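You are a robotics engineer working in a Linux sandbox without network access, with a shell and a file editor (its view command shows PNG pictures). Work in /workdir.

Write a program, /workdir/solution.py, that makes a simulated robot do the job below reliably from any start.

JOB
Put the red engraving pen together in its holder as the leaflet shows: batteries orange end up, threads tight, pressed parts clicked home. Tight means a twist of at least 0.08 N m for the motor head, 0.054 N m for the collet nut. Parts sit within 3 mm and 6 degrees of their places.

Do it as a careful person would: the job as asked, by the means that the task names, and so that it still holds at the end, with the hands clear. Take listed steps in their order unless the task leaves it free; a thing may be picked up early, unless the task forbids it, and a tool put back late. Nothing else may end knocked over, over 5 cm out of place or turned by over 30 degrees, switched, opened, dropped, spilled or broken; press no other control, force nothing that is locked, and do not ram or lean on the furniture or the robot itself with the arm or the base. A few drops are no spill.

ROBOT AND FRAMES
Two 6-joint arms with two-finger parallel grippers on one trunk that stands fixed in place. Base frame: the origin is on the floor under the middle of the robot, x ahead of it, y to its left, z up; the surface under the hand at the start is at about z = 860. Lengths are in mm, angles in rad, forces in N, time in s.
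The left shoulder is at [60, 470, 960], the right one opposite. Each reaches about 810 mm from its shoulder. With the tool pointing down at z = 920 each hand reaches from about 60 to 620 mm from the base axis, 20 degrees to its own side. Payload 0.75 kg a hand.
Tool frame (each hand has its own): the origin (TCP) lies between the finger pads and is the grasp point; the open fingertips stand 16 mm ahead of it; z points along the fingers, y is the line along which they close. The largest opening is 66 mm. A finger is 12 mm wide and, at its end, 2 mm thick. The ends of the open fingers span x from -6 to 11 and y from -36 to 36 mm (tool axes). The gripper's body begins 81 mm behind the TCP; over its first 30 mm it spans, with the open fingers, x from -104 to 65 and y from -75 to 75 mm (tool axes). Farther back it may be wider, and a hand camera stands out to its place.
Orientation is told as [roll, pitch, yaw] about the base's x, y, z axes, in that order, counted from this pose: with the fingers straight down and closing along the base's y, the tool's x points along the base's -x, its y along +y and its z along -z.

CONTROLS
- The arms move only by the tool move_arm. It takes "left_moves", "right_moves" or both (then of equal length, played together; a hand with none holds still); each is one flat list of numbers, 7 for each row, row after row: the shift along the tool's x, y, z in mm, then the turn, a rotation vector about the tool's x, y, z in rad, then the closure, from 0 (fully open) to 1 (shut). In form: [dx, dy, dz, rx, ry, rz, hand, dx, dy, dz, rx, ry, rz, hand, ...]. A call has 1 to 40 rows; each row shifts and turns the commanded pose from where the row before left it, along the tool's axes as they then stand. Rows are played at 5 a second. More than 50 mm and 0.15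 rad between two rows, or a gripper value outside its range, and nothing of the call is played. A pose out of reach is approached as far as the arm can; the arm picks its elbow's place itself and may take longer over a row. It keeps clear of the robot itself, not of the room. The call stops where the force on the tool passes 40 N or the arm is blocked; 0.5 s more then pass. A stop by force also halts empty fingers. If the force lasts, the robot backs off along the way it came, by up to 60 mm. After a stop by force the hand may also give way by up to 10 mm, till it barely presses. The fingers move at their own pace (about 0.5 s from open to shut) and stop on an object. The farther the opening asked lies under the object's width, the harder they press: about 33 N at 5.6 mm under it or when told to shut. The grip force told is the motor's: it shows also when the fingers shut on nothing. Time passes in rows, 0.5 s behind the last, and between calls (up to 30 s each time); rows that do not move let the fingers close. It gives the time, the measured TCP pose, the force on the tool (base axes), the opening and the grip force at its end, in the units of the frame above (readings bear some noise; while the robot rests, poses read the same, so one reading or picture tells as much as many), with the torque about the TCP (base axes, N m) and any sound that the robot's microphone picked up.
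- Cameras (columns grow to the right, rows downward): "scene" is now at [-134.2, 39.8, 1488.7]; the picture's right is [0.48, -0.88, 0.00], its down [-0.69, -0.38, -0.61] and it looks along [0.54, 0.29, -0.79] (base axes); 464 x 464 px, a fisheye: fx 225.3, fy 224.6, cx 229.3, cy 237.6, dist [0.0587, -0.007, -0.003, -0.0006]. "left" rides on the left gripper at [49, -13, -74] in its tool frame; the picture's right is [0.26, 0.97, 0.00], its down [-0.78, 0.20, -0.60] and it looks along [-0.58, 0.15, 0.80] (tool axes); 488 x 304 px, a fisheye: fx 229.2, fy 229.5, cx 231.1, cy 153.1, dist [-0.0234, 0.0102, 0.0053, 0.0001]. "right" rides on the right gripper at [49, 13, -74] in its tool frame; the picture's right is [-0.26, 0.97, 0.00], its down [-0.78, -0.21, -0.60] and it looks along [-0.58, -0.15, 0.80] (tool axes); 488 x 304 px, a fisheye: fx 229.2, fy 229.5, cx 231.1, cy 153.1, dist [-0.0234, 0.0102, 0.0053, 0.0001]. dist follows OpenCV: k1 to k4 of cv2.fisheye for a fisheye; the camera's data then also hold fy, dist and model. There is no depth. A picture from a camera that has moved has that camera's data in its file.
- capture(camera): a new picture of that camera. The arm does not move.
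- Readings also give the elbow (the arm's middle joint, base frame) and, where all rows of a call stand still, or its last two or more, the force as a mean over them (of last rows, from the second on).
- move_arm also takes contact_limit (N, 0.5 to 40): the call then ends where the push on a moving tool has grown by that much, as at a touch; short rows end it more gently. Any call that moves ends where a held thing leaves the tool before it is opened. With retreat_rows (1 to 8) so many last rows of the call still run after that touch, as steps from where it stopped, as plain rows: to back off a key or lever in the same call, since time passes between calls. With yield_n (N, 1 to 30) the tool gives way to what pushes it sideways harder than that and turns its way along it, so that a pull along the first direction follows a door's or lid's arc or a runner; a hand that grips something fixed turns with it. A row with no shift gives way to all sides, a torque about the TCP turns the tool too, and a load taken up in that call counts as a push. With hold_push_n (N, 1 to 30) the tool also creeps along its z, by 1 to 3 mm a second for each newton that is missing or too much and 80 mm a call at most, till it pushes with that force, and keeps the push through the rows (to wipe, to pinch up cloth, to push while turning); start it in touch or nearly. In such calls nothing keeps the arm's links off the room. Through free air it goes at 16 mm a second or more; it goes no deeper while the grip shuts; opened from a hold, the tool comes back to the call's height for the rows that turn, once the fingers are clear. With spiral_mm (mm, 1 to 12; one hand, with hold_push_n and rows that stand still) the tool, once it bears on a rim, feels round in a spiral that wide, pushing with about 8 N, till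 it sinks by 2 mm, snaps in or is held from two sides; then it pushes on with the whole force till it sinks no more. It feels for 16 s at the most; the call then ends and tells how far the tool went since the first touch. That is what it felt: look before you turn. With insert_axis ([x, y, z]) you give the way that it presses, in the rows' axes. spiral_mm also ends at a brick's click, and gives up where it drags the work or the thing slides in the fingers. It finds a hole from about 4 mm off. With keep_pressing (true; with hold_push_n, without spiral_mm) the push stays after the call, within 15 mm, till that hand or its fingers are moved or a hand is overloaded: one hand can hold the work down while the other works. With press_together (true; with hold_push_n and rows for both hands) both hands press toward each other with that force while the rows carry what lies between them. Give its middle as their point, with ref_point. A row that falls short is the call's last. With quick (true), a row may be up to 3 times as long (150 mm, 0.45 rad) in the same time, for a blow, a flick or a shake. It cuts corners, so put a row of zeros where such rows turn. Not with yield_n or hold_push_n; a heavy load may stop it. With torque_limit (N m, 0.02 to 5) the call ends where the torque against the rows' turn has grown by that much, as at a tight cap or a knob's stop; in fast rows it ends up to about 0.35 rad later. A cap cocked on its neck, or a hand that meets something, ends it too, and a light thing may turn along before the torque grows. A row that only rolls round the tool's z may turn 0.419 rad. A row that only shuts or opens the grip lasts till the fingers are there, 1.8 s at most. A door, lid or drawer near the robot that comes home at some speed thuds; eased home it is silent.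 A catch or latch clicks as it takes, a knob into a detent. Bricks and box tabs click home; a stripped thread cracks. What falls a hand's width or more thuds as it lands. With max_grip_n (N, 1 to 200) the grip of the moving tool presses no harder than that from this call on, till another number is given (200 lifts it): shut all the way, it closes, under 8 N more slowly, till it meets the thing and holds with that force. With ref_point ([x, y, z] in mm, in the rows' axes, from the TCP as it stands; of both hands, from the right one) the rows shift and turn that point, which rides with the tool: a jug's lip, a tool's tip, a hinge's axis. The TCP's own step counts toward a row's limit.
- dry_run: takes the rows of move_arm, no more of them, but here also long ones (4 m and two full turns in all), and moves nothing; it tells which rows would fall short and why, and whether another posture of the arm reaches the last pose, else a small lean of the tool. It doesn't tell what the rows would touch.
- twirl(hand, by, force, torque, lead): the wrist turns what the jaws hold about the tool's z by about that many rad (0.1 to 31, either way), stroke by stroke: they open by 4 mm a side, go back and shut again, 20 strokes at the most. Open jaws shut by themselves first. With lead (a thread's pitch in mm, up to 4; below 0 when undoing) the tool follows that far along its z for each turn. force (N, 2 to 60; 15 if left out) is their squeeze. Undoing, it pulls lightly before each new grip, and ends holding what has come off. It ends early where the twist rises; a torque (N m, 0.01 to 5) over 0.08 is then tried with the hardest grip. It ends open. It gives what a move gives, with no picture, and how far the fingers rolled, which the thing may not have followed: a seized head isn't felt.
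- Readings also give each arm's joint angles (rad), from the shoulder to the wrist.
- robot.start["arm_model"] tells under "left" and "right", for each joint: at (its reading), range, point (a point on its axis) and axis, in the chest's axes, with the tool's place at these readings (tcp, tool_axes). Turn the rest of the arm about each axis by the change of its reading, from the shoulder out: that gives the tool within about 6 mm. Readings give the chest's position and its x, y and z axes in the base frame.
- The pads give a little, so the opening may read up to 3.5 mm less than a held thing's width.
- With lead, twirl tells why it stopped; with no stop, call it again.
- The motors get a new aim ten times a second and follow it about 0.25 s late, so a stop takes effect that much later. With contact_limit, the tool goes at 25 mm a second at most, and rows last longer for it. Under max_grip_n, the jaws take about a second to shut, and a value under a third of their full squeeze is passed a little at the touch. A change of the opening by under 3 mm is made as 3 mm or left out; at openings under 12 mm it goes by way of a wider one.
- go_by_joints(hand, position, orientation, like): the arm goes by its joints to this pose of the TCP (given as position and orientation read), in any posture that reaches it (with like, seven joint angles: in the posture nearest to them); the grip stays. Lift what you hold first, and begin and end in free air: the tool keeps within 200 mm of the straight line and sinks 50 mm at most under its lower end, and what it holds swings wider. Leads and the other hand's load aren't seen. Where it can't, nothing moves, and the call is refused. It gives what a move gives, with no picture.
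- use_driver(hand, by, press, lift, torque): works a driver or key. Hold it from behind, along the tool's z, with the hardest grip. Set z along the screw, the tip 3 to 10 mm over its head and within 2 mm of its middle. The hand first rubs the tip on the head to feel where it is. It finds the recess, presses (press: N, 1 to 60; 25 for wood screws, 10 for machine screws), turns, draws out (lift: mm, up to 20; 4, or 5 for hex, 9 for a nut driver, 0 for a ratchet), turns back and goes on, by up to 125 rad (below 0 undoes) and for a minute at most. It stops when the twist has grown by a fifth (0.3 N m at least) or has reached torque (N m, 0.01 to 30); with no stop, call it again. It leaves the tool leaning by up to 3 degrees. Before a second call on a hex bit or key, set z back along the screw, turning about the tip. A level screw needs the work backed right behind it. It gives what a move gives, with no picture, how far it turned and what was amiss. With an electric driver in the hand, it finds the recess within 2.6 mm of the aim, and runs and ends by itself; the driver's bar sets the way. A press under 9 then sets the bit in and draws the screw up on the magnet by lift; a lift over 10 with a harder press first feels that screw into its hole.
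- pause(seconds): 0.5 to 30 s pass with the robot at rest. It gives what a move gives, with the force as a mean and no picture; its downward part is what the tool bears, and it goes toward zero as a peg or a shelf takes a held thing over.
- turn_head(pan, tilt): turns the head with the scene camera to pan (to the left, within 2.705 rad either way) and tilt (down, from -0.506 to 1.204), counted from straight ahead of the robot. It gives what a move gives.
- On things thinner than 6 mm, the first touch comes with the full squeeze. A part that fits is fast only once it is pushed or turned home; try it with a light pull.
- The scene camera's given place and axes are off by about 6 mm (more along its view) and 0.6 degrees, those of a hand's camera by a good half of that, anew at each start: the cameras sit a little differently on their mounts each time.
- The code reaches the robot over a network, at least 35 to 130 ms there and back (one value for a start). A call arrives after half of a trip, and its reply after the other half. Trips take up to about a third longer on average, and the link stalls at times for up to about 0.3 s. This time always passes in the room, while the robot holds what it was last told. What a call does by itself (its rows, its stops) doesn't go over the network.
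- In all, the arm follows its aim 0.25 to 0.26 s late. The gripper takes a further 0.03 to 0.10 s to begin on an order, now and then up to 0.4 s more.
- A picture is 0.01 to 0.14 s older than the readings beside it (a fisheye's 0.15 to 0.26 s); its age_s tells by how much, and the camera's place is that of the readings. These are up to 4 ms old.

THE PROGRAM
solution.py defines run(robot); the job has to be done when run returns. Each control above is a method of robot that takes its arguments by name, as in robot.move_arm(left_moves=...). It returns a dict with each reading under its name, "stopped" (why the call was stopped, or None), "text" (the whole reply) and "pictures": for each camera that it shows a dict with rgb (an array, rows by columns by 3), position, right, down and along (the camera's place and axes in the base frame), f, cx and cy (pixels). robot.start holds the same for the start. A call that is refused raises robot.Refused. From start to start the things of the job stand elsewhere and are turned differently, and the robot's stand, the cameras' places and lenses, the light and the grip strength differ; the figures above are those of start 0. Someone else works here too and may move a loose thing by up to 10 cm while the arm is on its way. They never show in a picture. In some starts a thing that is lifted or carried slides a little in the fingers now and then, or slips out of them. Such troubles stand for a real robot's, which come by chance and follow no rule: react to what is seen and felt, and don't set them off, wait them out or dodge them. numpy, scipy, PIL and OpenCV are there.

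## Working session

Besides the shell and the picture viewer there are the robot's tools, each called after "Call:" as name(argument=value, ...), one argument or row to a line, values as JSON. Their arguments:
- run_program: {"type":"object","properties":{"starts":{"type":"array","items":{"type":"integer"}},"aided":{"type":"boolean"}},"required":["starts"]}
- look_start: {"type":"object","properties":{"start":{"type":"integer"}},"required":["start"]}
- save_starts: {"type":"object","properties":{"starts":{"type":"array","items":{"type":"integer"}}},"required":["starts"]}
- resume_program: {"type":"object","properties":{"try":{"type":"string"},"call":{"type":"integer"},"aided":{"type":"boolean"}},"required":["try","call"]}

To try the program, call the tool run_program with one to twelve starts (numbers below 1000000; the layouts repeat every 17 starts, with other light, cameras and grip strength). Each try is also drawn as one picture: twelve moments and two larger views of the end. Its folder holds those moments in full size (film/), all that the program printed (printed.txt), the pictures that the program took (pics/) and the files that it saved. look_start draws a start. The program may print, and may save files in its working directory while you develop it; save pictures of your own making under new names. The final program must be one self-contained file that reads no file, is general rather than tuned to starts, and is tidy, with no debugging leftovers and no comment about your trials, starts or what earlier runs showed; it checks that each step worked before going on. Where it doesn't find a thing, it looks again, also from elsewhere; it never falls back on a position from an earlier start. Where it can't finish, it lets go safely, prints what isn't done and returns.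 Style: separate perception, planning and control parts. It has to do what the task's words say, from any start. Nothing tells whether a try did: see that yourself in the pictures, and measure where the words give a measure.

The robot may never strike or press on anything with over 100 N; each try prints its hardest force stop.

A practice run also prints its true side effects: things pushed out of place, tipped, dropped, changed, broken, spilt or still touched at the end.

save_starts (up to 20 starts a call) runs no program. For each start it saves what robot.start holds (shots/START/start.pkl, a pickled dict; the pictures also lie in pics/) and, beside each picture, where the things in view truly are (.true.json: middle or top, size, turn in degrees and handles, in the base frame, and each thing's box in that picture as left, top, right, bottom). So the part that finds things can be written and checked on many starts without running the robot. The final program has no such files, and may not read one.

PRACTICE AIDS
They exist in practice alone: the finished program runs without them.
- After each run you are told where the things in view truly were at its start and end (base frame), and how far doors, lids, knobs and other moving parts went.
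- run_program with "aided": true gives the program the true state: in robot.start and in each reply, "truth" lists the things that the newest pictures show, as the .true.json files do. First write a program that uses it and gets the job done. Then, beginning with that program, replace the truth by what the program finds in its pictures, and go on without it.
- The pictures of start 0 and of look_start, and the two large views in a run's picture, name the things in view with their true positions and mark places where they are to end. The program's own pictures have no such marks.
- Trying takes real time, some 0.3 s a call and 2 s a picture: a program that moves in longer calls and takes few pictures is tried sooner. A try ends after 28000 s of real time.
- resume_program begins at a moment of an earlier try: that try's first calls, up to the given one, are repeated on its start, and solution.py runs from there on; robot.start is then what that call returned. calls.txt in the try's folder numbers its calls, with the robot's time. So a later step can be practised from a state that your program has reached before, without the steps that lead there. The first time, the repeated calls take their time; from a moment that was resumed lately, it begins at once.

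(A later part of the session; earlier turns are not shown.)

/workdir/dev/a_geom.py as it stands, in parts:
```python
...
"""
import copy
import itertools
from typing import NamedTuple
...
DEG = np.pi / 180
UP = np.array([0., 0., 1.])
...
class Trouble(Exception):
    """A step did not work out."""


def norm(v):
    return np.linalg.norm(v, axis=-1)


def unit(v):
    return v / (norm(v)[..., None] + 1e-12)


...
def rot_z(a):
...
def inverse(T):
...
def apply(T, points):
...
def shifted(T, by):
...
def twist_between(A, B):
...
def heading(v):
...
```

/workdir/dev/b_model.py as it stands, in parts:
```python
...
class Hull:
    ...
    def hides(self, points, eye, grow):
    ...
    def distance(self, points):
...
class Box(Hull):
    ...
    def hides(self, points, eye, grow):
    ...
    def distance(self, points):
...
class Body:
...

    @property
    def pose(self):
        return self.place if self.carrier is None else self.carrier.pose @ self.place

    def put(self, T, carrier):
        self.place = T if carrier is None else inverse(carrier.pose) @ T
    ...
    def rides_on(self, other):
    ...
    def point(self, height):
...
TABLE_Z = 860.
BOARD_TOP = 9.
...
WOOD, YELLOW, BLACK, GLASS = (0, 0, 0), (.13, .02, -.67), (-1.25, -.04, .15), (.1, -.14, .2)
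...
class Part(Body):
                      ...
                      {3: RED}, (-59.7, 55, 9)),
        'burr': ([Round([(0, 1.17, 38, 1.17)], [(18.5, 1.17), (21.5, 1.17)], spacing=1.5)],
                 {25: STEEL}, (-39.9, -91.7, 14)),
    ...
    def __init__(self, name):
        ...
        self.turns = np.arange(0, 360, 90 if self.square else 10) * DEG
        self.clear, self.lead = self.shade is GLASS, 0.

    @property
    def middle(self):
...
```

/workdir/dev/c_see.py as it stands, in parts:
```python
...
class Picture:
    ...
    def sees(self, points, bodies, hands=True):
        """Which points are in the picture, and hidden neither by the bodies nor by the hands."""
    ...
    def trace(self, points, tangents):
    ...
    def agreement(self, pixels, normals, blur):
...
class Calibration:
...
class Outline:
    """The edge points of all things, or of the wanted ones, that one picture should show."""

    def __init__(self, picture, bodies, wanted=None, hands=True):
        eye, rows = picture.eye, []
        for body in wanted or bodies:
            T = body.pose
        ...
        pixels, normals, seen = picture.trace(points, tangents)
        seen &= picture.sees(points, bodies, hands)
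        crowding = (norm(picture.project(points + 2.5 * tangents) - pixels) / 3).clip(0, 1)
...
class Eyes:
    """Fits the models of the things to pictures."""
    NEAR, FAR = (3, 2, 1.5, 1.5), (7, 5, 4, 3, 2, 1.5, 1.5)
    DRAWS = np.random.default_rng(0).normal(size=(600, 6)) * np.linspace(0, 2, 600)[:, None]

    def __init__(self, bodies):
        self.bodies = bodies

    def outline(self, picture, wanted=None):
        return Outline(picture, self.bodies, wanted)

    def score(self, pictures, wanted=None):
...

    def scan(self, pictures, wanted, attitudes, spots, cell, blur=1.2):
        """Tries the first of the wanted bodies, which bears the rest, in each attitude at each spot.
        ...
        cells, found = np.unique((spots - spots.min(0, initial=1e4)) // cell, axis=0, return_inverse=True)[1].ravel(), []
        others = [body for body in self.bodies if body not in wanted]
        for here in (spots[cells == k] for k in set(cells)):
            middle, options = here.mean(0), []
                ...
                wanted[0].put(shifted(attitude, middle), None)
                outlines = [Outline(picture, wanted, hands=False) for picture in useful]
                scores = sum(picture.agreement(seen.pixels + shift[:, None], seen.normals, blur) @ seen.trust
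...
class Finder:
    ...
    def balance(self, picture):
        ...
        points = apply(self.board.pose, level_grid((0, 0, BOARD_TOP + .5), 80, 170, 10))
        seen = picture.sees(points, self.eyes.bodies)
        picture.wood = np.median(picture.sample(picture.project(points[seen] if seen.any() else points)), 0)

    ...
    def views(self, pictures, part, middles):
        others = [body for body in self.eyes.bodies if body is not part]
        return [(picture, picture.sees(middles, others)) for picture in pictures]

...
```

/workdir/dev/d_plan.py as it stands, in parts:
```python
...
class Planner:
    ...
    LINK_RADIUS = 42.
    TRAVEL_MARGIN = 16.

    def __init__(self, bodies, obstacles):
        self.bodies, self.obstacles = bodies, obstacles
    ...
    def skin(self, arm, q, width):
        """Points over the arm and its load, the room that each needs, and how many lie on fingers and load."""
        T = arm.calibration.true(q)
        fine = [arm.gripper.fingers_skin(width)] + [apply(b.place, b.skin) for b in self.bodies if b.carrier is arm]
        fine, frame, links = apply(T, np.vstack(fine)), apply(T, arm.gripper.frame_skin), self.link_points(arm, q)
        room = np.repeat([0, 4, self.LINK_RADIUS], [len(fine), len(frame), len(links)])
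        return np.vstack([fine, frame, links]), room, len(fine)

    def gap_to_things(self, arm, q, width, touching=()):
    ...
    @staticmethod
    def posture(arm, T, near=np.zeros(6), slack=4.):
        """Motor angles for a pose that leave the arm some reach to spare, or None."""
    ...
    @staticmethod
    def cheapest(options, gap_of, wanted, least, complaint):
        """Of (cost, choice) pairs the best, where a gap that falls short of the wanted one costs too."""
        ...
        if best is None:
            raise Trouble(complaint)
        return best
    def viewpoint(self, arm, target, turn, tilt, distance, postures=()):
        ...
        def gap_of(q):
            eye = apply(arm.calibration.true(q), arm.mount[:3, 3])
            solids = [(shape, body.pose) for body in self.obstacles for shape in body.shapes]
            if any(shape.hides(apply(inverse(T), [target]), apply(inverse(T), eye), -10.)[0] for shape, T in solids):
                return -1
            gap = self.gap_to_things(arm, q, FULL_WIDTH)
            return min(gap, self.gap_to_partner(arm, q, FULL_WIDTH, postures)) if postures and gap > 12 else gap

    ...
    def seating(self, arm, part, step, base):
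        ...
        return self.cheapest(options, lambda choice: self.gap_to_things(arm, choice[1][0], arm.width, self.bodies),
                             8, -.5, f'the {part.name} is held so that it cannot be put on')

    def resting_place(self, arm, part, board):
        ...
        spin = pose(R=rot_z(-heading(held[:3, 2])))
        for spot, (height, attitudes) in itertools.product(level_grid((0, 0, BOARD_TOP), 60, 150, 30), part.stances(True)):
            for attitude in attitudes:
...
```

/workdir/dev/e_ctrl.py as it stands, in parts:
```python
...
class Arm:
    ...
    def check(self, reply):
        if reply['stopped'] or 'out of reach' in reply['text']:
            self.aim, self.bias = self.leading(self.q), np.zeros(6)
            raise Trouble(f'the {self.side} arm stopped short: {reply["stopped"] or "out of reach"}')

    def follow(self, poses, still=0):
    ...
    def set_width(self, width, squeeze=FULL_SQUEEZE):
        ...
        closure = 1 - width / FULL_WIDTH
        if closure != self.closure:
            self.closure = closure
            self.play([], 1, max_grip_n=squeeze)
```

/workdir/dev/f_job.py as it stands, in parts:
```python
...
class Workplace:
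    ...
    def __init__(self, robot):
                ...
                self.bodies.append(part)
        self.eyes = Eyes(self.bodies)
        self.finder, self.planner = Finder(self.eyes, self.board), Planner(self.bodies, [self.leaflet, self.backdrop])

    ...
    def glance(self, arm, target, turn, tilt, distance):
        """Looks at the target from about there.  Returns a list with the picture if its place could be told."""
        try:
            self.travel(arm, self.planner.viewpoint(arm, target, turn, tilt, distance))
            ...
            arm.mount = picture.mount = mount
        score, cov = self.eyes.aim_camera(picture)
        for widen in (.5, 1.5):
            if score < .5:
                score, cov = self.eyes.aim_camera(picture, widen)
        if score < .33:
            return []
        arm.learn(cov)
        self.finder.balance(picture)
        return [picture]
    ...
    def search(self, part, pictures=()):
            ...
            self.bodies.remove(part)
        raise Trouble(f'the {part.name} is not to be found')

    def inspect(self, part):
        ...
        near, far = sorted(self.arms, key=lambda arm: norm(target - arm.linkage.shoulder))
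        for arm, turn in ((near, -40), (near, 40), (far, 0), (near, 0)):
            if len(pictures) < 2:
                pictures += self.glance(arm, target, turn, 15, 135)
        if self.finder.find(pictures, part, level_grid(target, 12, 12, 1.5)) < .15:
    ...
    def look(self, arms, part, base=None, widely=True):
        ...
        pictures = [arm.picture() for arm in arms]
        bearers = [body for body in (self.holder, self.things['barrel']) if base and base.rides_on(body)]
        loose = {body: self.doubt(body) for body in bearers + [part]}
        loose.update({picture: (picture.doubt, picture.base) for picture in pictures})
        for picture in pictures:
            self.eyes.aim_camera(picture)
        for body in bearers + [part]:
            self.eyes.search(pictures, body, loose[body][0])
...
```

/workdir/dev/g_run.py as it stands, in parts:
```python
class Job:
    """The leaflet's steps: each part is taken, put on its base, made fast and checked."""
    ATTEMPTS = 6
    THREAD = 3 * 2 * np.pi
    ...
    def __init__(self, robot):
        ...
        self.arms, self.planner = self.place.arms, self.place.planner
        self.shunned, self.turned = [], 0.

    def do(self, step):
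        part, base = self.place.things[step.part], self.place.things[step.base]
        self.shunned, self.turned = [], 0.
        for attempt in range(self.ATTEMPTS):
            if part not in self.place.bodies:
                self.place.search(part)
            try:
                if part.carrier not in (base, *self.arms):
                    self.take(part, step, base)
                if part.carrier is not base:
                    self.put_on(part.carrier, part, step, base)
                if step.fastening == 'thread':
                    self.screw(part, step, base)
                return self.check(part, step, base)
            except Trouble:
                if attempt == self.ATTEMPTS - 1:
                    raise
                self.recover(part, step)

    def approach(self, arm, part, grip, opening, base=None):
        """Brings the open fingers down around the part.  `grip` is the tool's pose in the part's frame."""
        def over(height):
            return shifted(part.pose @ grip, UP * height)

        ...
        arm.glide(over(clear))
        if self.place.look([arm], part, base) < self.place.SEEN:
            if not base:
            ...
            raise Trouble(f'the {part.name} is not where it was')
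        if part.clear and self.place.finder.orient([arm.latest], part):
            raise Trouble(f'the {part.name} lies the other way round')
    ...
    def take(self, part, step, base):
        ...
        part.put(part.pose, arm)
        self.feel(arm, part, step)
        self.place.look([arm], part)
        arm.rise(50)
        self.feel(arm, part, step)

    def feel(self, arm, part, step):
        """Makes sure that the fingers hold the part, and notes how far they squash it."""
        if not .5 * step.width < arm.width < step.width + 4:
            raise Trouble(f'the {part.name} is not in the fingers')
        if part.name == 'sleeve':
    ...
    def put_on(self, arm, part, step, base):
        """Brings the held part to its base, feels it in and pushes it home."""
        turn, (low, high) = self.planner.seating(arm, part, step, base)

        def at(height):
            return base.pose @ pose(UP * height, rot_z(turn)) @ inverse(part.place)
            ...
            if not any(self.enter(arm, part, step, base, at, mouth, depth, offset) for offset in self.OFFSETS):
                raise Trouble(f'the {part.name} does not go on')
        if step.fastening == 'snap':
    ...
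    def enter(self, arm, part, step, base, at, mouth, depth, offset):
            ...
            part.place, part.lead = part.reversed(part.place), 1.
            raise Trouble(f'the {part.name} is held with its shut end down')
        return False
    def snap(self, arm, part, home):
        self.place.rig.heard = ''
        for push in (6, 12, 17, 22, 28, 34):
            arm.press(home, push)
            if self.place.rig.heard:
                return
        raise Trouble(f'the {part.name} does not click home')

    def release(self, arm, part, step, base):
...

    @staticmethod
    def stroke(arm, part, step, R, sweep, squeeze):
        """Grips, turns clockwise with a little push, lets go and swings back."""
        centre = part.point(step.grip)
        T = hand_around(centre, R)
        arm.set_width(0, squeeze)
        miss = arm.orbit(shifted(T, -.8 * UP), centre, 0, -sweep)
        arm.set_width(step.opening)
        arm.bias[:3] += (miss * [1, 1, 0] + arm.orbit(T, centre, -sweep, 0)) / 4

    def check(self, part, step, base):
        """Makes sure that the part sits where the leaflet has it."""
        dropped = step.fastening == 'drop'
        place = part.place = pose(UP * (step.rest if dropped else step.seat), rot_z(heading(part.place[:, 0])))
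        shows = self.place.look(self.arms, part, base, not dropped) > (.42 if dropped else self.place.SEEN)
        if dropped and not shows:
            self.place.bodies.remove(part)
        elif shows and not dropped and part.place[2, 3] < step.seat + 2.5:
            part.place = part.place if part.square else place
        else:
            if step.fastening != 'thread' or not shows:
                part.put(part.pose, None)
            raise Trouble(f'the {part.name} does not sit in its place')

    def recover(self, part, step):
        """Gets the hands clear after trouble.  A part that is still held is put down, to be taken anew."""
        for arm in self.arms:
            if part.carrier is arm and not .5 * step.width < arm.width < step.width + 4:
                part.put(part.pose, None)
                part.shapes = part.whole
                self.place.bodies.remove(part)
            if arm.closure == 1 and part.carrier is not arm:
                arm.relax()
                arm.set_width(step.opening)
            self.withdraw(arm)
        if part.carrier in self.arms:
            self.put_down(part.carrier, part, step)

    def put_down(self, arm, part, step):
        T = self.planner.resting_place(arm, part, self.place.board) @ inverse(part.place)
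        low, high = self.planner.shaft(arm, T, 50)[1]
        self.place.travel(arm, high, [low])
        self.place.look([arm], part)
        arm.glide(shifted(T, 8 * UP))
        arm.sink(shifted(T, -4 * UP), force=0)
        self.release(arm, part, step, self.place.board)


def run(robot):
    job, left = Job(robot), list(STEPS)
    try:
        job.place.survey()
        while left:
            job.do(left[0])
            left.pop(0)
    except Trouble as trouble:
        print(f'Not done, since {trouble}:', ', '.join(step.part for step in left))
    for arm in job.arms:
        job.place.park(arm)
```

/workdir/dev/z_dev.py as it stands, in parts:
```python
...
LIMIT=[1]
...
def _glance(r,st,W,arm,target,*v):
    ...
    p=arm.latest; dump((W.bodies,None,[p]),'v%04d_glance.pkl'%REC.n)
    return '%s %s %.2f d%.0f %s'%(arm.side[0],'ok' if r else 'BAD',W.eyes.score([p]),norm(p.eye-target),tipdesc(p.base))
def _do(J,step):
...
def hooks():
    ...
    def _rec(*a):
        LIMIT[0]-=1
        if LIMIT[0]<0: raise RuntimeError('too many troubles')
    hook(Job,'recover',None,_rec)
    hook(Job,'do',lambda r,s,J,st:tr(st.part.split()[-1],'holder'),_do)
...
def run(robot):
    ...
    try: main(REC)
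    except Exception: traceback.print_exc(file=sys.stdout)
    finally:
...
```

View /workdir/runs/050_start59/film.png

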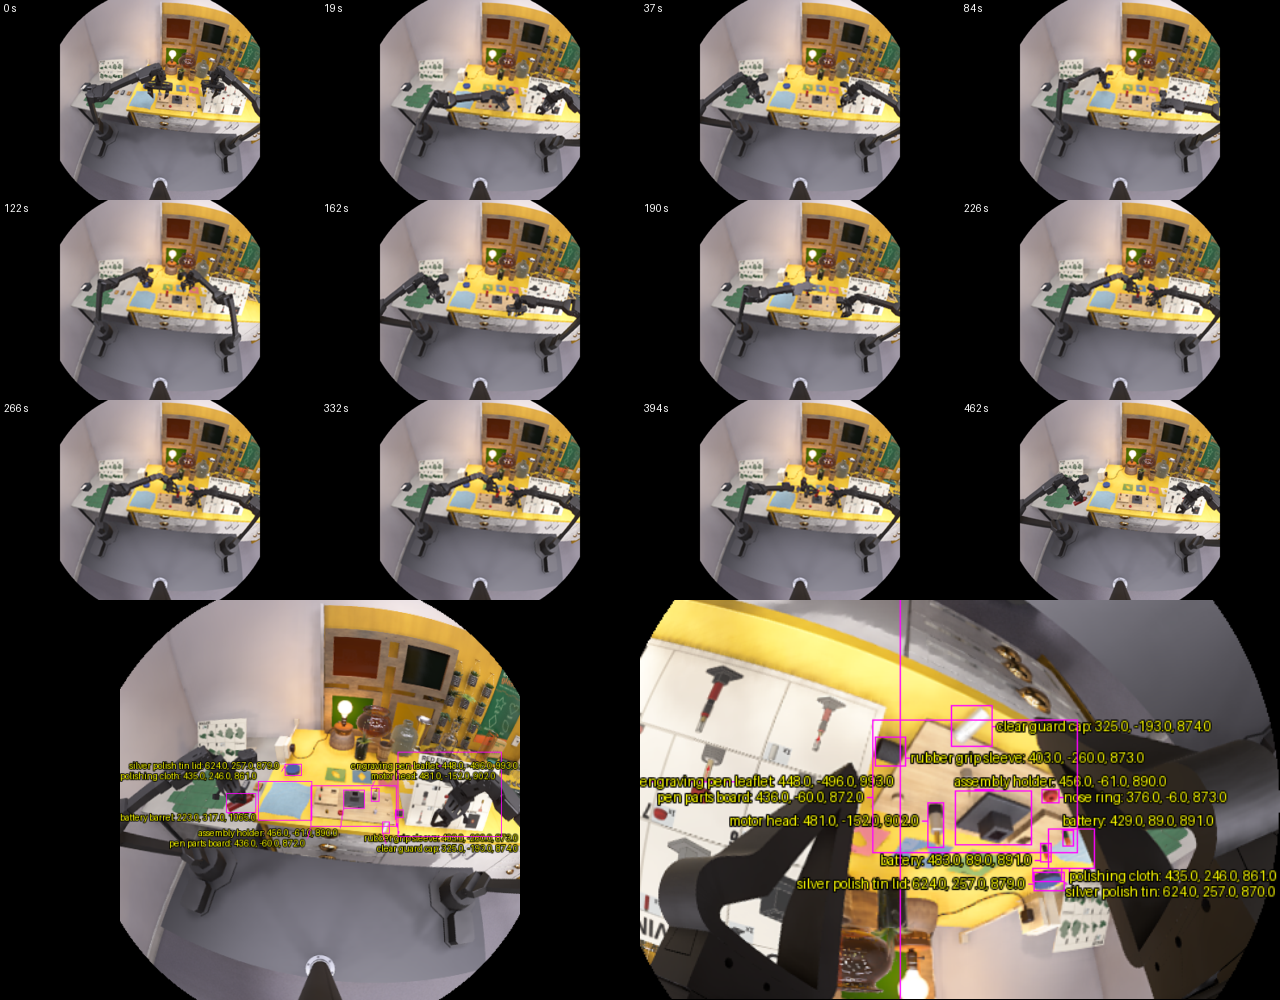

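```bash
cd /workdir && python - <<'EOF'
import pickle
L=pickle.load(open('/workdir/runs/050_start51/log.pkl','rb'))
for n,name,kw,r in L:
    if 310<=n<=313 or 342<=n<=346: print(n,name,kw.get('max_grip_n'),r.get('clock'),r.get('right_grip_width'),r.get('right_grip_force'))
L=pickle.load(open('/workdir/runs/050_start59/log.pkl','rb'))
for n,name,kw,r in L:
    if n==48: print(kw,r['text'])
    if 104<=n<=111 or 124<=n<=134: print(n,r['left_position'],r['left_contact_force'],r['left_elbow'],r['left_joint angles'])
EOF
```

```text
310 move_arm None 529.4 39.7 0.0
311 move_arm 1 535.0 30.1 1.0
312 move_arm None 536.3 21.1 2.2
313 move_arm 200.0 537.1 39.7 0.0
342 move_arm None 595.0 39.7 0.0
343 move_arm None 597.4 39.7 0.1
344 move_arm None 598.4 39.7 0.0
345 move_arm None 599.5 39.7 0.0
346 move_arm 1 601.9 23.2 1.1
{'hand': 'right', 'position': [393.56558699835966, 45.32846650682528, 1118.758637216526], 'orientation': [0.02700892336823324, -0.6364038043560636, 0.7465360153877857], 'like': [1.0447330710811848, 0.5904065097078011, 0.0, 0.6290174170092107, -0.15481295147643312, 1.3037145329052897, 0.28243879606514594]} clock: 114.7
left_position: [563.6, 228.9, 896.9]
left_orientation: [-0.051, -0.227, -0.433]
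left_contact_force: [-2.8, 1.3, -0.5]
left_torque: [0.01, -0.13, 0.02]
left_grip_width: 66.1
left_grip_force: 0.0
left_joint angles: [0.428, 0.625, 0.0, 1.208, 0.059, 1.086, -0.033]
left_elbow: [263.1, 377.0, 1169.2]
right_position: [417.0, 79.7, 977.6]
right_orientation: [-0.018, -0.515, 0.768]
right_contact_force: [-3.5, -7.6, -2.6]
right_torque: [-0.2, 0.04, -0.07]
right_grip_width: 66.1
right_grip_force: 0.1
right_joint angles: [1.04, 0.841, 0.0, 0.611, -0.161, 1.201, 0.297]
right_elbow: [192.9, -243.1, 1115.8]
chest position: [-0.1, -0.1, 960.1]
chest axes: [[1.0, 0.0, 0.0], [0.0, 1.0, 0.0], [0.0, 0.0, 1.0]]
head pan, tilt: [0.145, 0.869]
stops so far: 1, the hardest at 40 N
stopped (right hand): the force on the tool passed its limit at 40 N (the readings are from after the stop); the commanded pose is now the measured one
104 [460.5, -44.1, 976.3] [0.2, -1.7, 1.9] [246.1, 305.2, 1139.2] [0.724, 0.752, 0.0, 0.929, 0.791, 1.002, -1.133]
105 [460.4, -44.2, 970.9] [1.2, -1.2, 2.5] [246.7, 304.9, 1137.1] [0.724, 0.756, 0.0, 0.937, 0.796, 0.993, -1.147]
106 [460.9, -44.0, 964.7] [1.5, -0.6, 3.4] [247.1, 305.0, 1136.1] [0.724, 0.759, 0.0, 0.953, 0.806, 0.981, -1.164]
107 [461.0, -44.0, 961.3] [1.4, -0.5, 4.9] [248.1, 304.0, 1136.1] [0.723, 0.763, 0.0, 0.96, 0.815, 0.974, -1.173]
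108 [461.4, -44.3, 961.2] [-0.3, -0.4, 6.8] [248.1, 304.0, 1136.1] [0.723, 0.763, 0.0, 0.962, 0.82, 0.97, -1.176]
109 [461.9, -44.3, 961.3] [-1.7, 2.9, 10.2] [247.9, 305.2, 1134.9] [0.721, 0.764, 0.0, 0.962, 0.824, 0.97, -1.178]
110 [461.9, -44.3, 961.2] [-2.0, 3.6, 13.0] [247.9, 305.2, 1134.9] [0.721, 0.764, 0.0, 0.962, 0.824, 0.969, -1.178]
111 [462.1, -44.4, 961.2] [-0.7, 1.8, 17.3] [248.0, 303.9, 1135.1] [0.721, 0.764, 0.0, 0.962, 0.824, 0.967, -1.176]
124 [461.4, -44.1, 977.0] [1.8, -1.3, 1.6] [247.1, 304.8, 1138.0] [0.723, 0.756, 0.0, 0.922, 0.796, 1.007, -1.129]
125 [461.8, -44.1, 974.8] [0.9, -0.5, 1.5] [247.1, 304.8, 1138.0] [0.723, 0.756, 0.0, 0.93, 0.801, 0.998, -1.138]
126 [461.7, -44.3, 972.8] [1.3, 0.2, 2.5] [247.1, 305.3, 1137.0] [0.723, 0.757, 0.0, 0.932, 0.805, 0.995, -1.141]
127 [461.7, -44.6, 970.2] [0.3, -0.2, 2.9] [247.1, 305.3, 1137.0] [0.723, 0.759, 0.0, 0.937, 0.806, 0.99, -1.147]
128 [461.2, -44.3, 966.4] [1.3, -0.6, 1.9] [247.9, 304.8, 1136.1] [0.723, 0.761, 0.0, 0.949, 0.812, 0.983, -1.161]
129 [461.7, -44.4, 963.2] [0.5, 0.8, 3.7] [247.9, 304.1, 1135.0] [0.723, 0.764, 0.0, 0.951, 0.817, 0.979, -1.166]
130 [461.6, -44.4, 961.5] [1.6, -1.9, 4.6] [247.9, 305.0, 1135.1] [0.721, 0.764, 0.0, 0.96, 0.826, 0.972, -1.175]
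131 [461.8, -44.4, 961.4] [1.4, -0.2, 5.0] [247.9, 305.0, 1135.1] [0.721, 0.764, 0.0, 0.96, 0.829, 0.972, -1.175]
132 [462.2, -44.7, 961.6] [-7.1, 6.4, 5.8] [249.1, 305.1, 1134.9] [0.719, 0.766, 0.0, 0.962, 0.834, 0.97, -1.178]
133 [462.3, -44.6, 961.5] [-1.3, 1.6, 12.0] [249.1, 305.1, 1134.9] [0.717, 0.764, 0.0, 0.965, 0.841, 0.967, -1.187]
134 [462.2, -44.6, 961.4] [1.0, 0.7, 15.2] [249.1, 305.1, 1134.9] [0.719, 0.764, 0.0, 0.965, 0.84, 0.967, -1.189]
```

```bash
cd /workdir && cat > tmp/t1.py <<'EOF'
exec(open('/workdir/tools/lib2.py').read())
def V(c):
    f=glob.glob('/workdir/runs/050_start59/v%04d_*.pkl'%c)[-1]; b,a,p=load(f); return Eyes(b),[revive(x) for x in p]
ims=[]
for c in (96,26,29):
    E,P=V(c); ims+=[cv2.resize(overlay(E,p,2),None,fx=.75,fy=.75,interpolation=cv2.INTER_AREA) for p in P]
grid(ims,2)
L=pickle.load(open('/workdir/runs/050_start59/log.pkl','rb'))
for n,name,kw,r in L:
    if 42<=n<=48 and name!='capture': print(n,kw['hand'],r['clock'],r['right_position'],r['right_joint angles'],r['left_position'])
    if n in (96,115,138,163): print([(t['name'][:9],t['centre'],t['yaw'],t['tilt']) for t in r['truth'] if 'barrel' in t['name'] or 'holder' in t['name']])
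EOF
python tmp/t1.py
```

```text
43 right 91.2 [396.6, 43.5, 980.6] [1.04, 0.548, 0.0, 1.155, -0.204, 0.866, 0.389] [566.6, 207.1, 903.7]
44 right 92.7 [432.5, 106.2, 942.5] [1.04, 0.93, 0.0, 0.59, -0.175, 1.038, 0.335] [566.7, 207.1, 903.7]
46 left 95.0 [432.7, 106.4, 942.8] [1.04, 0.932, 0.0, 0.588, -0.175, 1.04, 0.335] [564.1, 229.1, 894.9]
48 right 114.7 [417.0, 79.7, 977.6] [1.04, 0.841, 0.0, 0.611, -0.161, 1.201, 0.297] [563.6, 228.9, 896.9]
[('battery b', [456.0, -60.0, 956.0], 180.0, 1), ('assembly ', [455.0, -60.0, 890.0], -90.0, 0)]
[('battery b', [455.0, -61.0, 954.0], 179.0, 1), ('assembly ', [455.0, -60.0, 890.0], -90.0, 0)]
[('battery b', [456.0, -61.0, 956.0], 179.0, 2), ('assembly ', [455.0, -60.0, 890.0], -90.0, 0)]
[('battery b', [456.0, -61.0, 957.0], 180.0, 1), ('assembly ', [455.0, -60.0, 890.0], -90.0, 0)]
```

View /workdir/tmp/a.png

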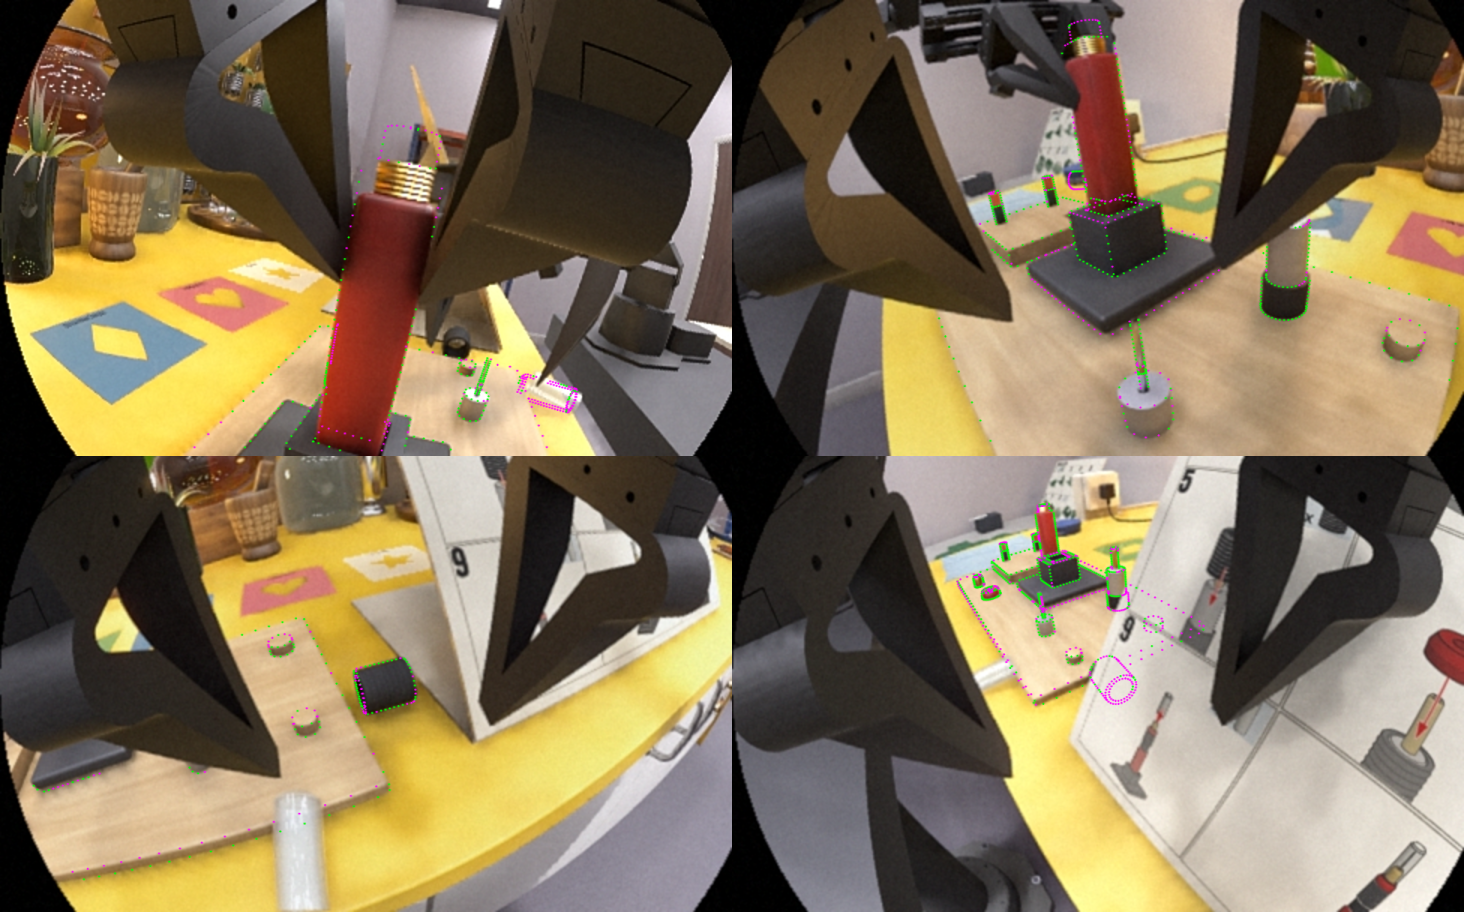

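```bash
cd /workdir && cat >> tools/lib2.py <<'EOF'
def rd(run): run=str(run); return glob.glob('/workdir/runs/%03d_%s'%(int(run.split('_')[0]),'start'+run.split('_')[1] if '_' in run else '*'))[0]
def V(run,c):
    f=glob.glob(rd(run)+'/v%04d_*.pkl'%c)[-1]; b,a,p=load(f); return Eyes(b),[revive(x) for x in p],{x.name:x for x in b}
def LOG(run): return {n:(name,kw,r) for n,name,kw,r in pickle.load(open(rd(run)+'/log.pkl','rb'))}
EOF
cat > tmp/t1.py <<'EOF'
exec(open('/workdir/tools/lib2.py').read())
D=LOG('50_59')
for c in (76,84,92,96,115,138,163,176,262):
    E,P,B=V('50_59',c); t=[t for t in D[c][2]['truth'] if 'barrel' in t['name']][0]; b=B['barrel']
    sh=np.arange(-16,16.1,1); moves=np.array([pose(b.pose[:3,2]*s) for s in sh]); O=[E.outline(p,[b]) for p in P]
    sc=sum(o.matches(p,moves,1.2) for o,p in zip(O,P))/sum(o.trust.sum() for o in O)
    print(c,D[c-len(P)][2]['clock'],'true-model',np.array(t['centre'])-b.middle,t['tilt'],'best',sh[sc.argmax()],'%.3f vs %.3f'%(sc.max(),sc[16]))
arm=P[0].arm; pl=Planner(E.bodies,[])
try: print(pl.resting_place(arm,b,B['board']))
except Trouble as e: print(e)
print(b.place,arm.width)
EOF
python tmp/t1.py
```

```text
76 174.4 true-model [6.9 0.5 0.1] 0 best 0.0 0.699 vs 0.699
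84 186.7 true-model [6.4 0.8 0.2] 0 best 0.0 0.593 vs 0.593
92 199.4 true-model [ 7.2 -0.2 -8.7] 2 best -9.0 0.605 vs 0.498
96 203.3 true-model [ 6.4 -0.4 -9.4] 1 best -9.0 0.555 vs 0.448
115 226.7 true-model [ 6.3 -0.7 -7.1] 1 best -8.0 0.504 vs 0.433
138 255.5 true-model [ 6.8 -1.  -8.6] 2 best -9.0 0.544 vs 0.437
163 292.0 true-model [ 6.3 -0.4 -9.3] 1 best -9.0 0.563 vs 0.436
176 315.5 true-model [ 7.  -0.7 -9.5] 0 best -10.0 0.556 vs 0.433
262 450.4 true-model [8.3 1.2 0.7] 2 best 0.0 0.521 vs 0.521
there is nowhere to put the barrel down
[[ 0.2  0.  -1.  65. ]
 [-0.1  1.   0.   0.1]
 [ 1.   0.1  0.2  1. ]
 [ 0.   0.   0.   1. ]] 20.9
```

```bash
cd /workdir && cat > tmp/t1.py <<'EOF'
exec(open('/workdir/tools/lib2.py').read())
def gains(E,P,part,c0=.25):
    shifts=np.arange(-15,15.1,1.); g=0; tot=0; others=[b for b in E.bodies if b is not part]
    for picture in P:
        seen=Outline(picture,[part],hands=False); points=seen.points+shifts[:,None,None]*part.pose[:3,2]
        pixels,normals,usable=picture.trace(points,seen.tangents+0*points)
        usable&=picture.sees(points.reshape(-1,3),others).reshape(usable.shape)
        g=g+((picture.agreement(pixels,normals,1.2)-c0)*usable)@seen.trust; tot+=usable[15]@seen.trust
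    return shifts,g,tot
res={}
for run in ('47','48','49','50_51'):
    for f in sorted(glob.glob(rd(run)+'/v0*.pkl')):
        if 'glance' in f: continue
        c=int(f.split('/v')[1][:4]); E,P,B=V(run,c); held=[b for b in E.bodies if isinstance(b.carrier,Arm)]
        if not held or (run=='49' and 530<c<700): continue
        b=held[0]; s,g,tot=gains(E,P,b); far=np.abs(s)>2.5; fp=g[far].max()-g[~far].max()
        T=b.place; out=[]
        for d in (5,9):
            b.place=T@pose(UP*d); s,g,_=gains(E,P,b); out+=[s[g.argmax()]+d,g.max()-g[14:17].max()]
        res.setdefault((b.name[:6],len(P)),[]).append([tot,fp]+out)
for k,v in res.items():
    v=np.array(v); print(k,len(v),'tot %.0f'%v[:,0].mean(),'false gain',v[:,1].max().round(1),'| err5',v[:,2],'gain',v[:,3],'| err9',v[:,4],'gain',v[:,5])
EOF
OMP_NUM_THREADS=1 python tmp/t1.py | tr -s ' '
```

```text
('first ', 1) 2 tot 21 false gain 2.6 | err5 [ 0. 14.] gain [1.6 4.2] | err9 [ 0. 14.] gain [1.6 3.2]
('first ', 2) 4 tot 67 false gain -3.8 | err5 [0. 0. 0. 0.] gain [ 9.6 10.5 5.5 6.6] | err9 [0. 0. 0. 0.] gain [12. 12.8 10. 9.2]
('second', 1) 2 tot 19 false gain -0.7 | err5 [0. 0.] gain [1.7 0.8] | err9 [0. 0.] gain [2.5 1.8]
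('second', 2) 4 tot 66 false gain -4.0 | err5 [0. 0. 0. 0.] gain [ 9.8 10.6 5.6 6.3] | err9 [0. 0. 0. 0.] gain [12.3 13. 11.1 9.3]
('motor ', 1) 2 tot 84 false gain -11.2 | err5 [0. 0.] gain [16.2 14.7] | err9 [0. 0.] gain [25.4 23.2]
('motor ', 2) 5 tot 146 false gain -16.7 | err5 [0. 0. 0. 0. 0.] gain [29.9 27.2 27.1 21.7 21.2] | err9 [0. 0. 0. 0. 0.] gain [43. 40.5 41.8 32.2 32. ]
('sleeve', 1) 2 tot 43 false gain -5.2 | err5 [0. 0.] gain [6.1 5. ] | err9 [0. 0.] gain [11.7 9.3]
('sleeve', 2) 4 tot 86 false gain -12.4 | err5 [0. 0. 0. 0.] gain [32.1 29.8 18. 17.4] | err9 [0. 0. 0. 0.] gain [34.1 32.1 28.3 17.5]
('nose r', 1) 2 tot 30 false gain -6.6 | err5 [0. 0.] gain [13.3 9. ] | err9 [0. 0.] gain [13.8 8.9]
('nose r', 2) 4 tot 51 false gain -16.1 | err5 [0. 0. 0. 0.] gain [20.3 18.8 19. 17.9] | err9 [0. 0. 0. 0.] gain [18.3 16.2 19.9 16.3]
('burr', 1) 2 tot 12 false gain 0.2 | err5 [3. 1.] gain [0.3 0. ] | err9 [3. 1.] gain [1.3 0.1]
('burr', 2) 4 tot 59 false gain -0.4 | err5 [1. 1. 1. 2.] gain [1.6 1. 0.7 1.3] | err9 [1. 1. 1. 2.] gain [4.4 3.7 4.6 4.6]
('collet', 1) 5 tot 19 false gain -2.5 | err5 [0. 0. 0. 0. 0.] gain [3.4 5. 6.2 5.7 5.3] | err9 [0. 0. 0. 0. 0.] gain [4.3 5.8 3.9 8. 5.6]
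('collet', 2) 10 tot 45 false gain -7.8 | err5 [0. 0. 0. 0. 0. 0. 0. 0. 0. 0.] gain [ 9.6 9.6 10.2 9.1 9.4 10.1 10.3 13.3 12.8 12. ] | err9 [0. 0. 0. 0. 0. 0. 0. 0. 0. 0.] gain [10.9 9.3 10.5 9.1 8.4 10.4 8.7 14.8 14. 13.3]
('cap', 1) 3 tot 87 false gain -3.0 | err5 [0. 0. 0.] gain [9.1 8. 5.8] | err9 [0. 0. 0.] gain [11.5 13.3 3.3]
('cap', 2) 4 tot 162 false gain -5.9 | err5 [0. 0. 0. 0.] gain [ 7.8 7.2 10.6 14.8] | err9 [0. 0. 0. 0.] gain [ 6.8 12.8 16.8 19.2]
('barrel', 1) 1 tot 64 false gain -6.6 | err5 [0.] gain [6.7] | err9 [0.] gain [7.8]
('barrel', 2) 2 tot 142 false gain -13.4 | err5 [0. 0.] gain [18.1 17.7] | err9 [0. 0.] gain [20.9 17.7]
```

```bash
cd /workdir && PYTHONPATH=tools python - <<'EOF'
from sub import sub
sub('a','''    """A step did not work out."""
''','''    """A step did not work out."""


class BadGrip(Trouble):
    """The part cannot be put on as it is held."""


class Lost(Trouble):
    """A thing is not to be found."""
''')
sub('b',"[(18.5, 1.17), (21.5, 1.17)], spacing=1.5)]","[(0, 1.17), (18.5, 1.17), (21.5, 1.17)], spacing=1.5)]")
# occluders
sub('c','''    """Fits the models of the things to pictures."""
''','''    """Fits the models of the things to pictures.  `screens` only hide what lies behind them."""
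''')
sub('c','''    def __init__(self, bodies):
        self.bodies = bodies

    def outline(self, picture, wanted=None):
        return Outline(picture, self.bodies, wanted)
''','''    def __init__(self, bodies, screens=()):
        self.bodies, self.screens = bodies, screens

    def others(self, *left_out):
        return [body for body in (*self.bodies, *self.screens) if body not in left_out]

    def outline(self, picture, wanted=None):
        return Outline(picture, wanted or self.bodies, self.others())
''')
sub('c','''    """The edge points of all things, or of the wanted ones, that one picture should show."""

    def __init__(self, picture, bodies, wanted=None, hands=True):
        eye, rows = picture.eye, []
        for body in wanted or bodies:''','''    """The edge points of some bodies that a picture should show, with the solid bodies and the hands in the way."""

    def __init__(self, picture, bodies, solids, hands=True):
        eye, rows = picture.eye, []
        for body in bodies:''')
sub('c',"seen &= picture.sees(points, bodies, hands)","seen &= picture.sees(points, solids, hands)")
sub('c',"Outline(picture, wanted, hands=False)","Outline(picture, wanted, wanted, hands=False)")
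sub('c',"        others = [body for body in self.bodies if body not in wanted]\n","        others = self.others(*wanted)\n")
sub('c','''        others = [body for body in self.eyes.bodies if body is not part]
        return [(picture, picture.sees(middles, others)) for picture in pictures]''','''        return [(picture, picture.sees(middles, self.eyes.others(part))) for picture in pictures]''')
sub('c',"picture.sees(points, self.eyes.bodies)\n        picture.wood","picture.sees(points, self.eyes.others())\n        picture.wood")
sub('c','''    def scan(self''','''    def follow_slide(self, pictures, part):
        """Moves a held part along its length to where the most of its outline shows."""
        shifts = np.arange(-15, 15.1)
        scores = -.1 * abs(shifts)
        for picture in pictures:
            seen = Outline(picture, [part], [part], hands=False)
            points = seen.points + shifts[:, None, None] * part.pose[:3, 2]
            pixels, normals, usable = picture.trace(points, seen.tangents)
            usable &= picture.sees(points.reshape(-1, 3), self.others(part)).reshape(usable.shape)
            scores += ((picture.agreement(pixels, normals, 1.2) - .25) * usable) @ seen.trust
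        part.place = part.place @ pose(UP * shifts[scores.argmax()])

    def scan(self''')
sub('f',"self.eyes = Eyes(self.bodies)\n","self.eyes = Eyes(self.bodies, [self.leaflet])\n")
sub('f','''        bearers = [body for body in (self.holder, self.things['barrel']) if base and base.rides_on(body)]
        loose = {body: self.doubt(body) for body in bearers + [part]}
        loose.update({picture: (picture.doubt, picture.base) for picture in pictures})
        for picture in pictures:
            self.eyes.aim_camera(picture)
''','''        loose = {picture: (picture.doubt, picture.base) for picture in pictures}
        for picture in pictures:
            self.eyes.aim_camera(picture)
        if part.carrier in self.arms and len(arms) > 1:
            self.eyes.follow_slide(pictures, part)
        bearers = [body for body in (self.holder, self.things['barrel']) if base and base.rides_on(body)]
        loose.update({body: self.doubt(body) for body in bearers + [part]})
''')
# glance
sub('f','''        """Looks at the target from about there.  Returns a list with the picture if its place could be told."""
''','''        """Looks at the target from about there.  Returns a list with the picture if its place is known."""
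''')
sub('f','''        score, cov = self.eyes.aim_camera(picture)
        for widen in (.5, 1.5):
            if score < .5:
                score, cov = self.eyes.aim_camera(picture, widen)
        if score < .33:
            return []
        arm.learn(cov)
''','''        prior, known = picture.base, np.trace(picture.doubt[:3, :3]) < 4 ** 2
        score, cov = self.eyes.aim_camera(picture)
        for widen in (.5, 1.5):
            if score < .5 and not known:
                score, cov = self.eyes.aim_camera(picture, widen)
        if score > .33:
            arm.learn(cov)
        elif known:
            self.eyes.move_camera(picture, prior)
        else:
            return []
''')
sub('f',"raise Trouble(f'the {part.name} is not to be found')","raise Lost(f'the {part.name} is not to be found')")
sub('f',"pictures += self.glance(arm, target, turn, 15, 135)","pictures += self.glance(arm, target, turn, 15, 165)")
sub('f','''        for arm, turn in ((near, -40), (near, 40), (far, 0), (near, 0)):
            if len(pictures) < 2:
''','''        for arm, turn in ((near, -40), (near, 40), (far, 0), (near, 0)):
            if len(pictures) < 2:
''')
# planner
sub('d',"near=np.zeros(6), slack=4.):","near=np.zeros(6), slack=20.):")
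sub('d','''            eye = apply(arm.calibration.true(q), arm.mount[:3, 3])
            solids = [(shape, body.pose) for body in self.obstacles for shape in body.shapes]
            if any(shape.hides(apply(inverse(T), [target]), apply(inverse(T), eye), -10.)[0] for shape, T in solids):
                return -1
            gap = self.gap_to_things(arm, q, FULL_WIDTH)
''','''            T = arm.calibration.true(q)
            sight = np.linspace(target, apply(T, arm.mount[:3, 3]), 20)[2:]
            if min(body.distance(sight).min() for body in self.obstacles) < 12 or T[2, 3] < TABLE_Z + self.CLUTTER + 20:
                return -1
            gap = self.gap_to_things(arm, q, FULL_WIDTH)
''')
sub('d',"    TRAVEL_MARGIN = 16.\n","    TRAVEL_MARGIN = 16.\n    CLUTTER = 40.\n")
sub('d','''    def cheapest(options, gap_of, wanted, least, complaint):''','''    def cheapest(options, gap_of, wanted, least, complaint, kind=Trouble):''')
sub('d',"            raise Trouble(complaint)","            raise kind(complaint)")
sub('d',"is held so that it cannot be put on')","is held so that it cannot be put on', BadGrip)")
# control
sub('e','''        if reply['stopped'] or 'out of reach' in reply['text']:
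            self.aim, self.bias = self.leading(self.q), np.zeros(6)
            raise Trouble(f'the {self.side} arm stopped short: {reply["stopped"] or "out of reach"}')
''','''        if reply['stopped'] or 'out of reach' in reply['text']:
            self.aim, self.bias = self.leading(self.q), np.zeros(6)
            raise Trouble(f'the {self.side} arm stopped short: {reply["stopped"] or "out of reach"}')
''')
sub('e','''        if closure != self.closure:
            self.closure = closure
            self.play([], 1, max_grip_n=squeeze)
''','''        for _ in range(4 * (closure != self.closure)):
            self.closure, before = closure, self.width
            self.play([], 1, max_grip_n=squeeze)
            if squeeze > 8 or abs(self.width - before) < 1:
                break
''')
# job
s=open('dev/g_run.py').read()
a=s.index("    def do(self"); b=s.index("    def approach")
s=s[:a]+'''    def do(self, step):
        part, base = self.place.things[step.part], self.place.things[step.base]
        self.shunned, self.turned, trouble = [], 0., None
        for _ in range(self.ATTEMPTS):
            try:
                if trouble:
                    self.recover(part, step, isinstance(trouble, BadGrip))
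                if part not in self.place.bodies:
                    self.place.search(part)
                if part.carrier not in (base, *self.arms):
                    self.take(part, step, base)
                if part.carrier is not base:
                    self.put_on(part.carrier, part, step, base)
                if step.fastening == 'thread':
                    self.screw(part, step, base)
                return self.check(part, step, base)
            except Trouble as caught:
                trouble = caught
                if isinstance(trouble, Lost):
                    break
        raise trouble

'''+s[b:]
open('dev/g_run.py','w').write(s)
sub('g',"ATTEMPTS = 6","ATTEMPTS = 10")
sub('g','''        self.feel(arm, part, step)
        if self.place.look(self.arms, part, base) < self.place.SEEN / 2:
            raise Trouble(f'the {part.name} does not show in the fingers')
''','''        self.feel(arm, part, step)
        if self.place.look(self.arms, part, base) < self.place.SEEN / 2:
            raise BadGrip(f'the {part.name} does not show in the fingers')
        slip = twist_between(self.planned, part.place)
        if abs(slip[:3] @ part.place[:3, 2]) > 5 or norm(slip[3:]) > 10 * DEG:
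            raise Trouble(f'the {part.name} has shifted in the fingers')
''')
sub('g','''        turn, (low, high) = self.planner.seating(arm, part, step, base)
''','''        turn, (low, high) = self.planner.seating(arm, part, step, base)
        self.planned, self.place.rig.heard = part.place, ''
''')
sub('g',"self.shunned, self.turned = [], 0.\n","self.shunned, self.turned, self.planned = [], 0., None\n")
sub('g',"raise Trouble(f'the {part.name} does not go on')","raise BadGrip(f'the {part.name} does not go on')")
sub('g',"raise Trouble(f'the {part.name} is held with its shut end down')","raise BadGrip(f'the {part.name} is held with its shut end down')")
sub('g','''        self.place.rig.heard = ''
        for push in (6, 12, 17, 22, 28, 34):
            arm.press(home, push)
            if self.place.rig.heard:
                return
        raise Trouble(f'the {part.name} does not click home')
''','''        for push in (6, 12, 17, 22, 28):
            if 'snap' not in self.place.rig.heard:
                arm.press(home, push)
''')
sub('g','''    def recover(self, part, step):
        """Gets the hands clear after trouble.  A part that is still held is put down, to be taken anew."""
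''','''    def recover(self, part, step, let_go):
        """Gets the hands clear after trouble.  With `let_go`, a part that is still held is put down."""
''')
sub('g',"        if part.carrier in self.arms:\n            self.put_down","        if let_go and part.carrier in self.arms:\n            self.put_down")
sub('z',"hook(Job,'recover',None,_rec)","hook(Job,'recover',None,_rec)")
EOF
grep -n "snap" dev/g_run.py
```

```text
104:        if step.fastening == 'snap':
105:            self.snap(arm, part, at(step.seat))
123:    def snap(self, arm, part, home):
125:            if 'snap' not in self.place.rig.heard:
```

```bash
cd /workdir && PYTHONPATH=tools python - <<'EOF'
from sub import sub
sub('g','''                if step.fastening == 'thread':
                    self.screw(part, step, base)
''','''                if step.fastening == 'thread':
                    self.screw(part, step, base)
                if step.fastening == 'snap' and not self.clicked:
                    self.push_again(part, step, base)
''')
sub('g',"self.recover(part, step, isinstance(trouble, BadGrip))","self.recover(part, step, base, isinstance(trouble, BadGrip))")
sub('g',"def recover(self, part, step, let_go):","def recover(self, part, step, base, let_go):")
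sub('g',"self.shunned, self.turned, trouble = [], 0., None","self.shunned, self.turned, self.place.rig.heard, trouble = [], 0., '', None")
sub('g',"        self.planned, self.place.rig.heard = part.place, ''\n","        self.planned = part.place\n")
sub('g',"    def do(self, step):",'''    @property
    def clicked(self):
        return 'snap' in self.place.rig.heard

    def do(self, step):''')
sub('g',"self.snap(arm, part, at(step.seat))","self.snap(arm, at(step.seat))")
sub('g','''    def snap(self, arm, part, home):
        for push in (6, 12, 17, 22, 28):
            if 'snap' not in self.place.rig.heard:
                arm.press(home, push)
''','''    def snap(self, arm, home):
        """Presses harder and harder, until the held part clicks."""
        for push in (6, 12, 17, 22, 28):
            if not self.clicked:
                arm.press(home, push)

    def push_again(self, part, step, base):
        """Takes a new grip on a part that sits on its base, and presses it."""
        arm, R, _ = self.planner.strokes(self.arms, part, step)
        self.place.park(arm.partner)
        self.approach(arm, part, inverse(part.pose) @ hand_at(part.point(step.grip), R), step.opening, base)
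        arm.set_width(0)
        self.snap(arm, shifted(arm.pose, (step.seat - step.rest) * UP))
        self.release(arm, part, step, base)
''')
sub('g',"if part.clear and self.place.finder.orient","if part.clear and not base and self.place.finder.orient")
s=open('dev/g_run.py').read()
a=s.index("    def check(self"); b=s.index("    def put_down")
s=s[:a]+'''    def check(self, part, step, base):
        """Makes sure that the part sits where the leaflet has it."""
        if step.fastening == 'drop':
            part.place = pose(UP * step.rest)
            if self.place.look(self.arms, part, base, widely=False) < .42:
                return self.place.bodies.remove(part)
            part.put(part.pose, None)
            raise Trouble(f'the {part.name} sticks in the {base.name}')
        place = part.place = pose(UP * step.seat, rot_z(heading(part.place[:, 0])))
        shows, height = self.place.look(self.arms, part, base) > self.place.SEEN * part.plainness, part.place[2, 3]
        if not self.clicked and (not shows or height > step.rest + 2.5):
            part.put(part.pose, None)
            raise Trouble(f'the {part.name} does not sit in its place')
        if step.fastening == 'snap' and not self.clicked and height > step.seat + .6:
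            raise Trouble(f'the {part.name} does not click home')
        part.place = part.place if part.square else place

    def recover(self, part, step, base, let_go):
        """Gets the hands clear after trouble.  With `let_go`, a part that is still held is put down."""
        for arm in self.arms:
            if part.carrier is arm and not self.holds(arm, step):
                part.put(part.pose, None)
                part.shapes = part.whole
                self.place.bodies.remove(part)
            elif part.carrier is arm and norm(part.point(0) - base.point(step.rest)) < 4:
                self.release(arm, part, step, base)
            if arm.closure == 1 and part.carrier is not arm:
                arm.relax()
                arm.set_width(step.opening)
            self.withdraw(arm)
        if let_go and part.carrier in self.arms:
            self.put_down(part.carrier, part, step)

'''+s[b:]
open('dev/g_run.py','w').write(s)
sub('g','''    def feel(self, arm, part, step):
        """Makes sure that the fingers hold the part, and notes how far they squash it."""
        if not .5 * step.width < arm.width < step.width + 4:
''','''    @staticmethod
    def holds(arm, step):
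        return .5 * step.width < arm.width < step.width + 4

    def feel(self, arm, part, step):
        """Makes sure that the fingers hold the part, and notes how far they squash it."""
        if not self.holds(arm, step):
''')
sub('b',"        self.clear, self.lead = self.shade is GLASS, 0.\n","        self.clear, self.lead = self.shade is GLASS, 0.\n        self.plainness = .6 if self.clear or self.radius < 2 else 1.\n")
sub('g',"if self.place.look([arm], part, base) < self.place.SEEN:","if self.place.look([arm], part, base) < self.place.SEEN * part.plainness:")
sub('g',"< self.place.SEEN / 2:","< self.place.SEEN * part.plainness * .7:")
sub('g',"arm.glide(shifted(T, 8 * UP))","arm.glide(shifted(T, 15 * UP))")
sub('d',"level_grid((0, 0, BOARD_TOP), 60, 150, 30)","level_grid((0, 0, BOARD_TOP), 70, 160, 20)")
sub('g','''    except Trouble as trouble:
        print(f'Not done, since {trouble}:', ', '.join(step.part for step in left))
    for arm in job.arms:
        job.place.park(arm)
''','''    except Trouble as trouble:
        print(f'Not done, since {trouble}:', ', '.join(step.part for step in left))
    job.stand_back(left)
''')
sub('g','''        self.release(arm, part, step, self.place.board)
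''','''        self.release(arm, part, step, self.place.board)

    def stand_back(self, steps_left):
        """Puts down what is still held, and takes both hands away from the work."""
        for step in steps_left[:1]:
            with contextlib.suppress(Trouble):
                self.recover(self.place.things[step.part], step, self.place.things[step.base], True)
        for arm in self.arms:
            with contextlib.suppress(Trouble):
                self.place.park(arm)
''')
sub('a',"import copy\n","import contextlib\nimport copy\n")
sub('z',"if LIMIT[0]<0: raise RuntimeError('too many troubles')","if LIMIT[0]<0: raise RuntimeError('too many troubles')")
sub('z',"except Exception: traceback.print_exc(file=sys.stdout)","except Exception: print(traceback.format_exc(chain=False)[-900:])")
sub('z',"'ok' if r else 'BAD'","'BAD' if not r else 'ok' if W.eyes.score([p])>.33 else 'unlocked'")
EOF
./mk dev
```

```text
(no output)
```

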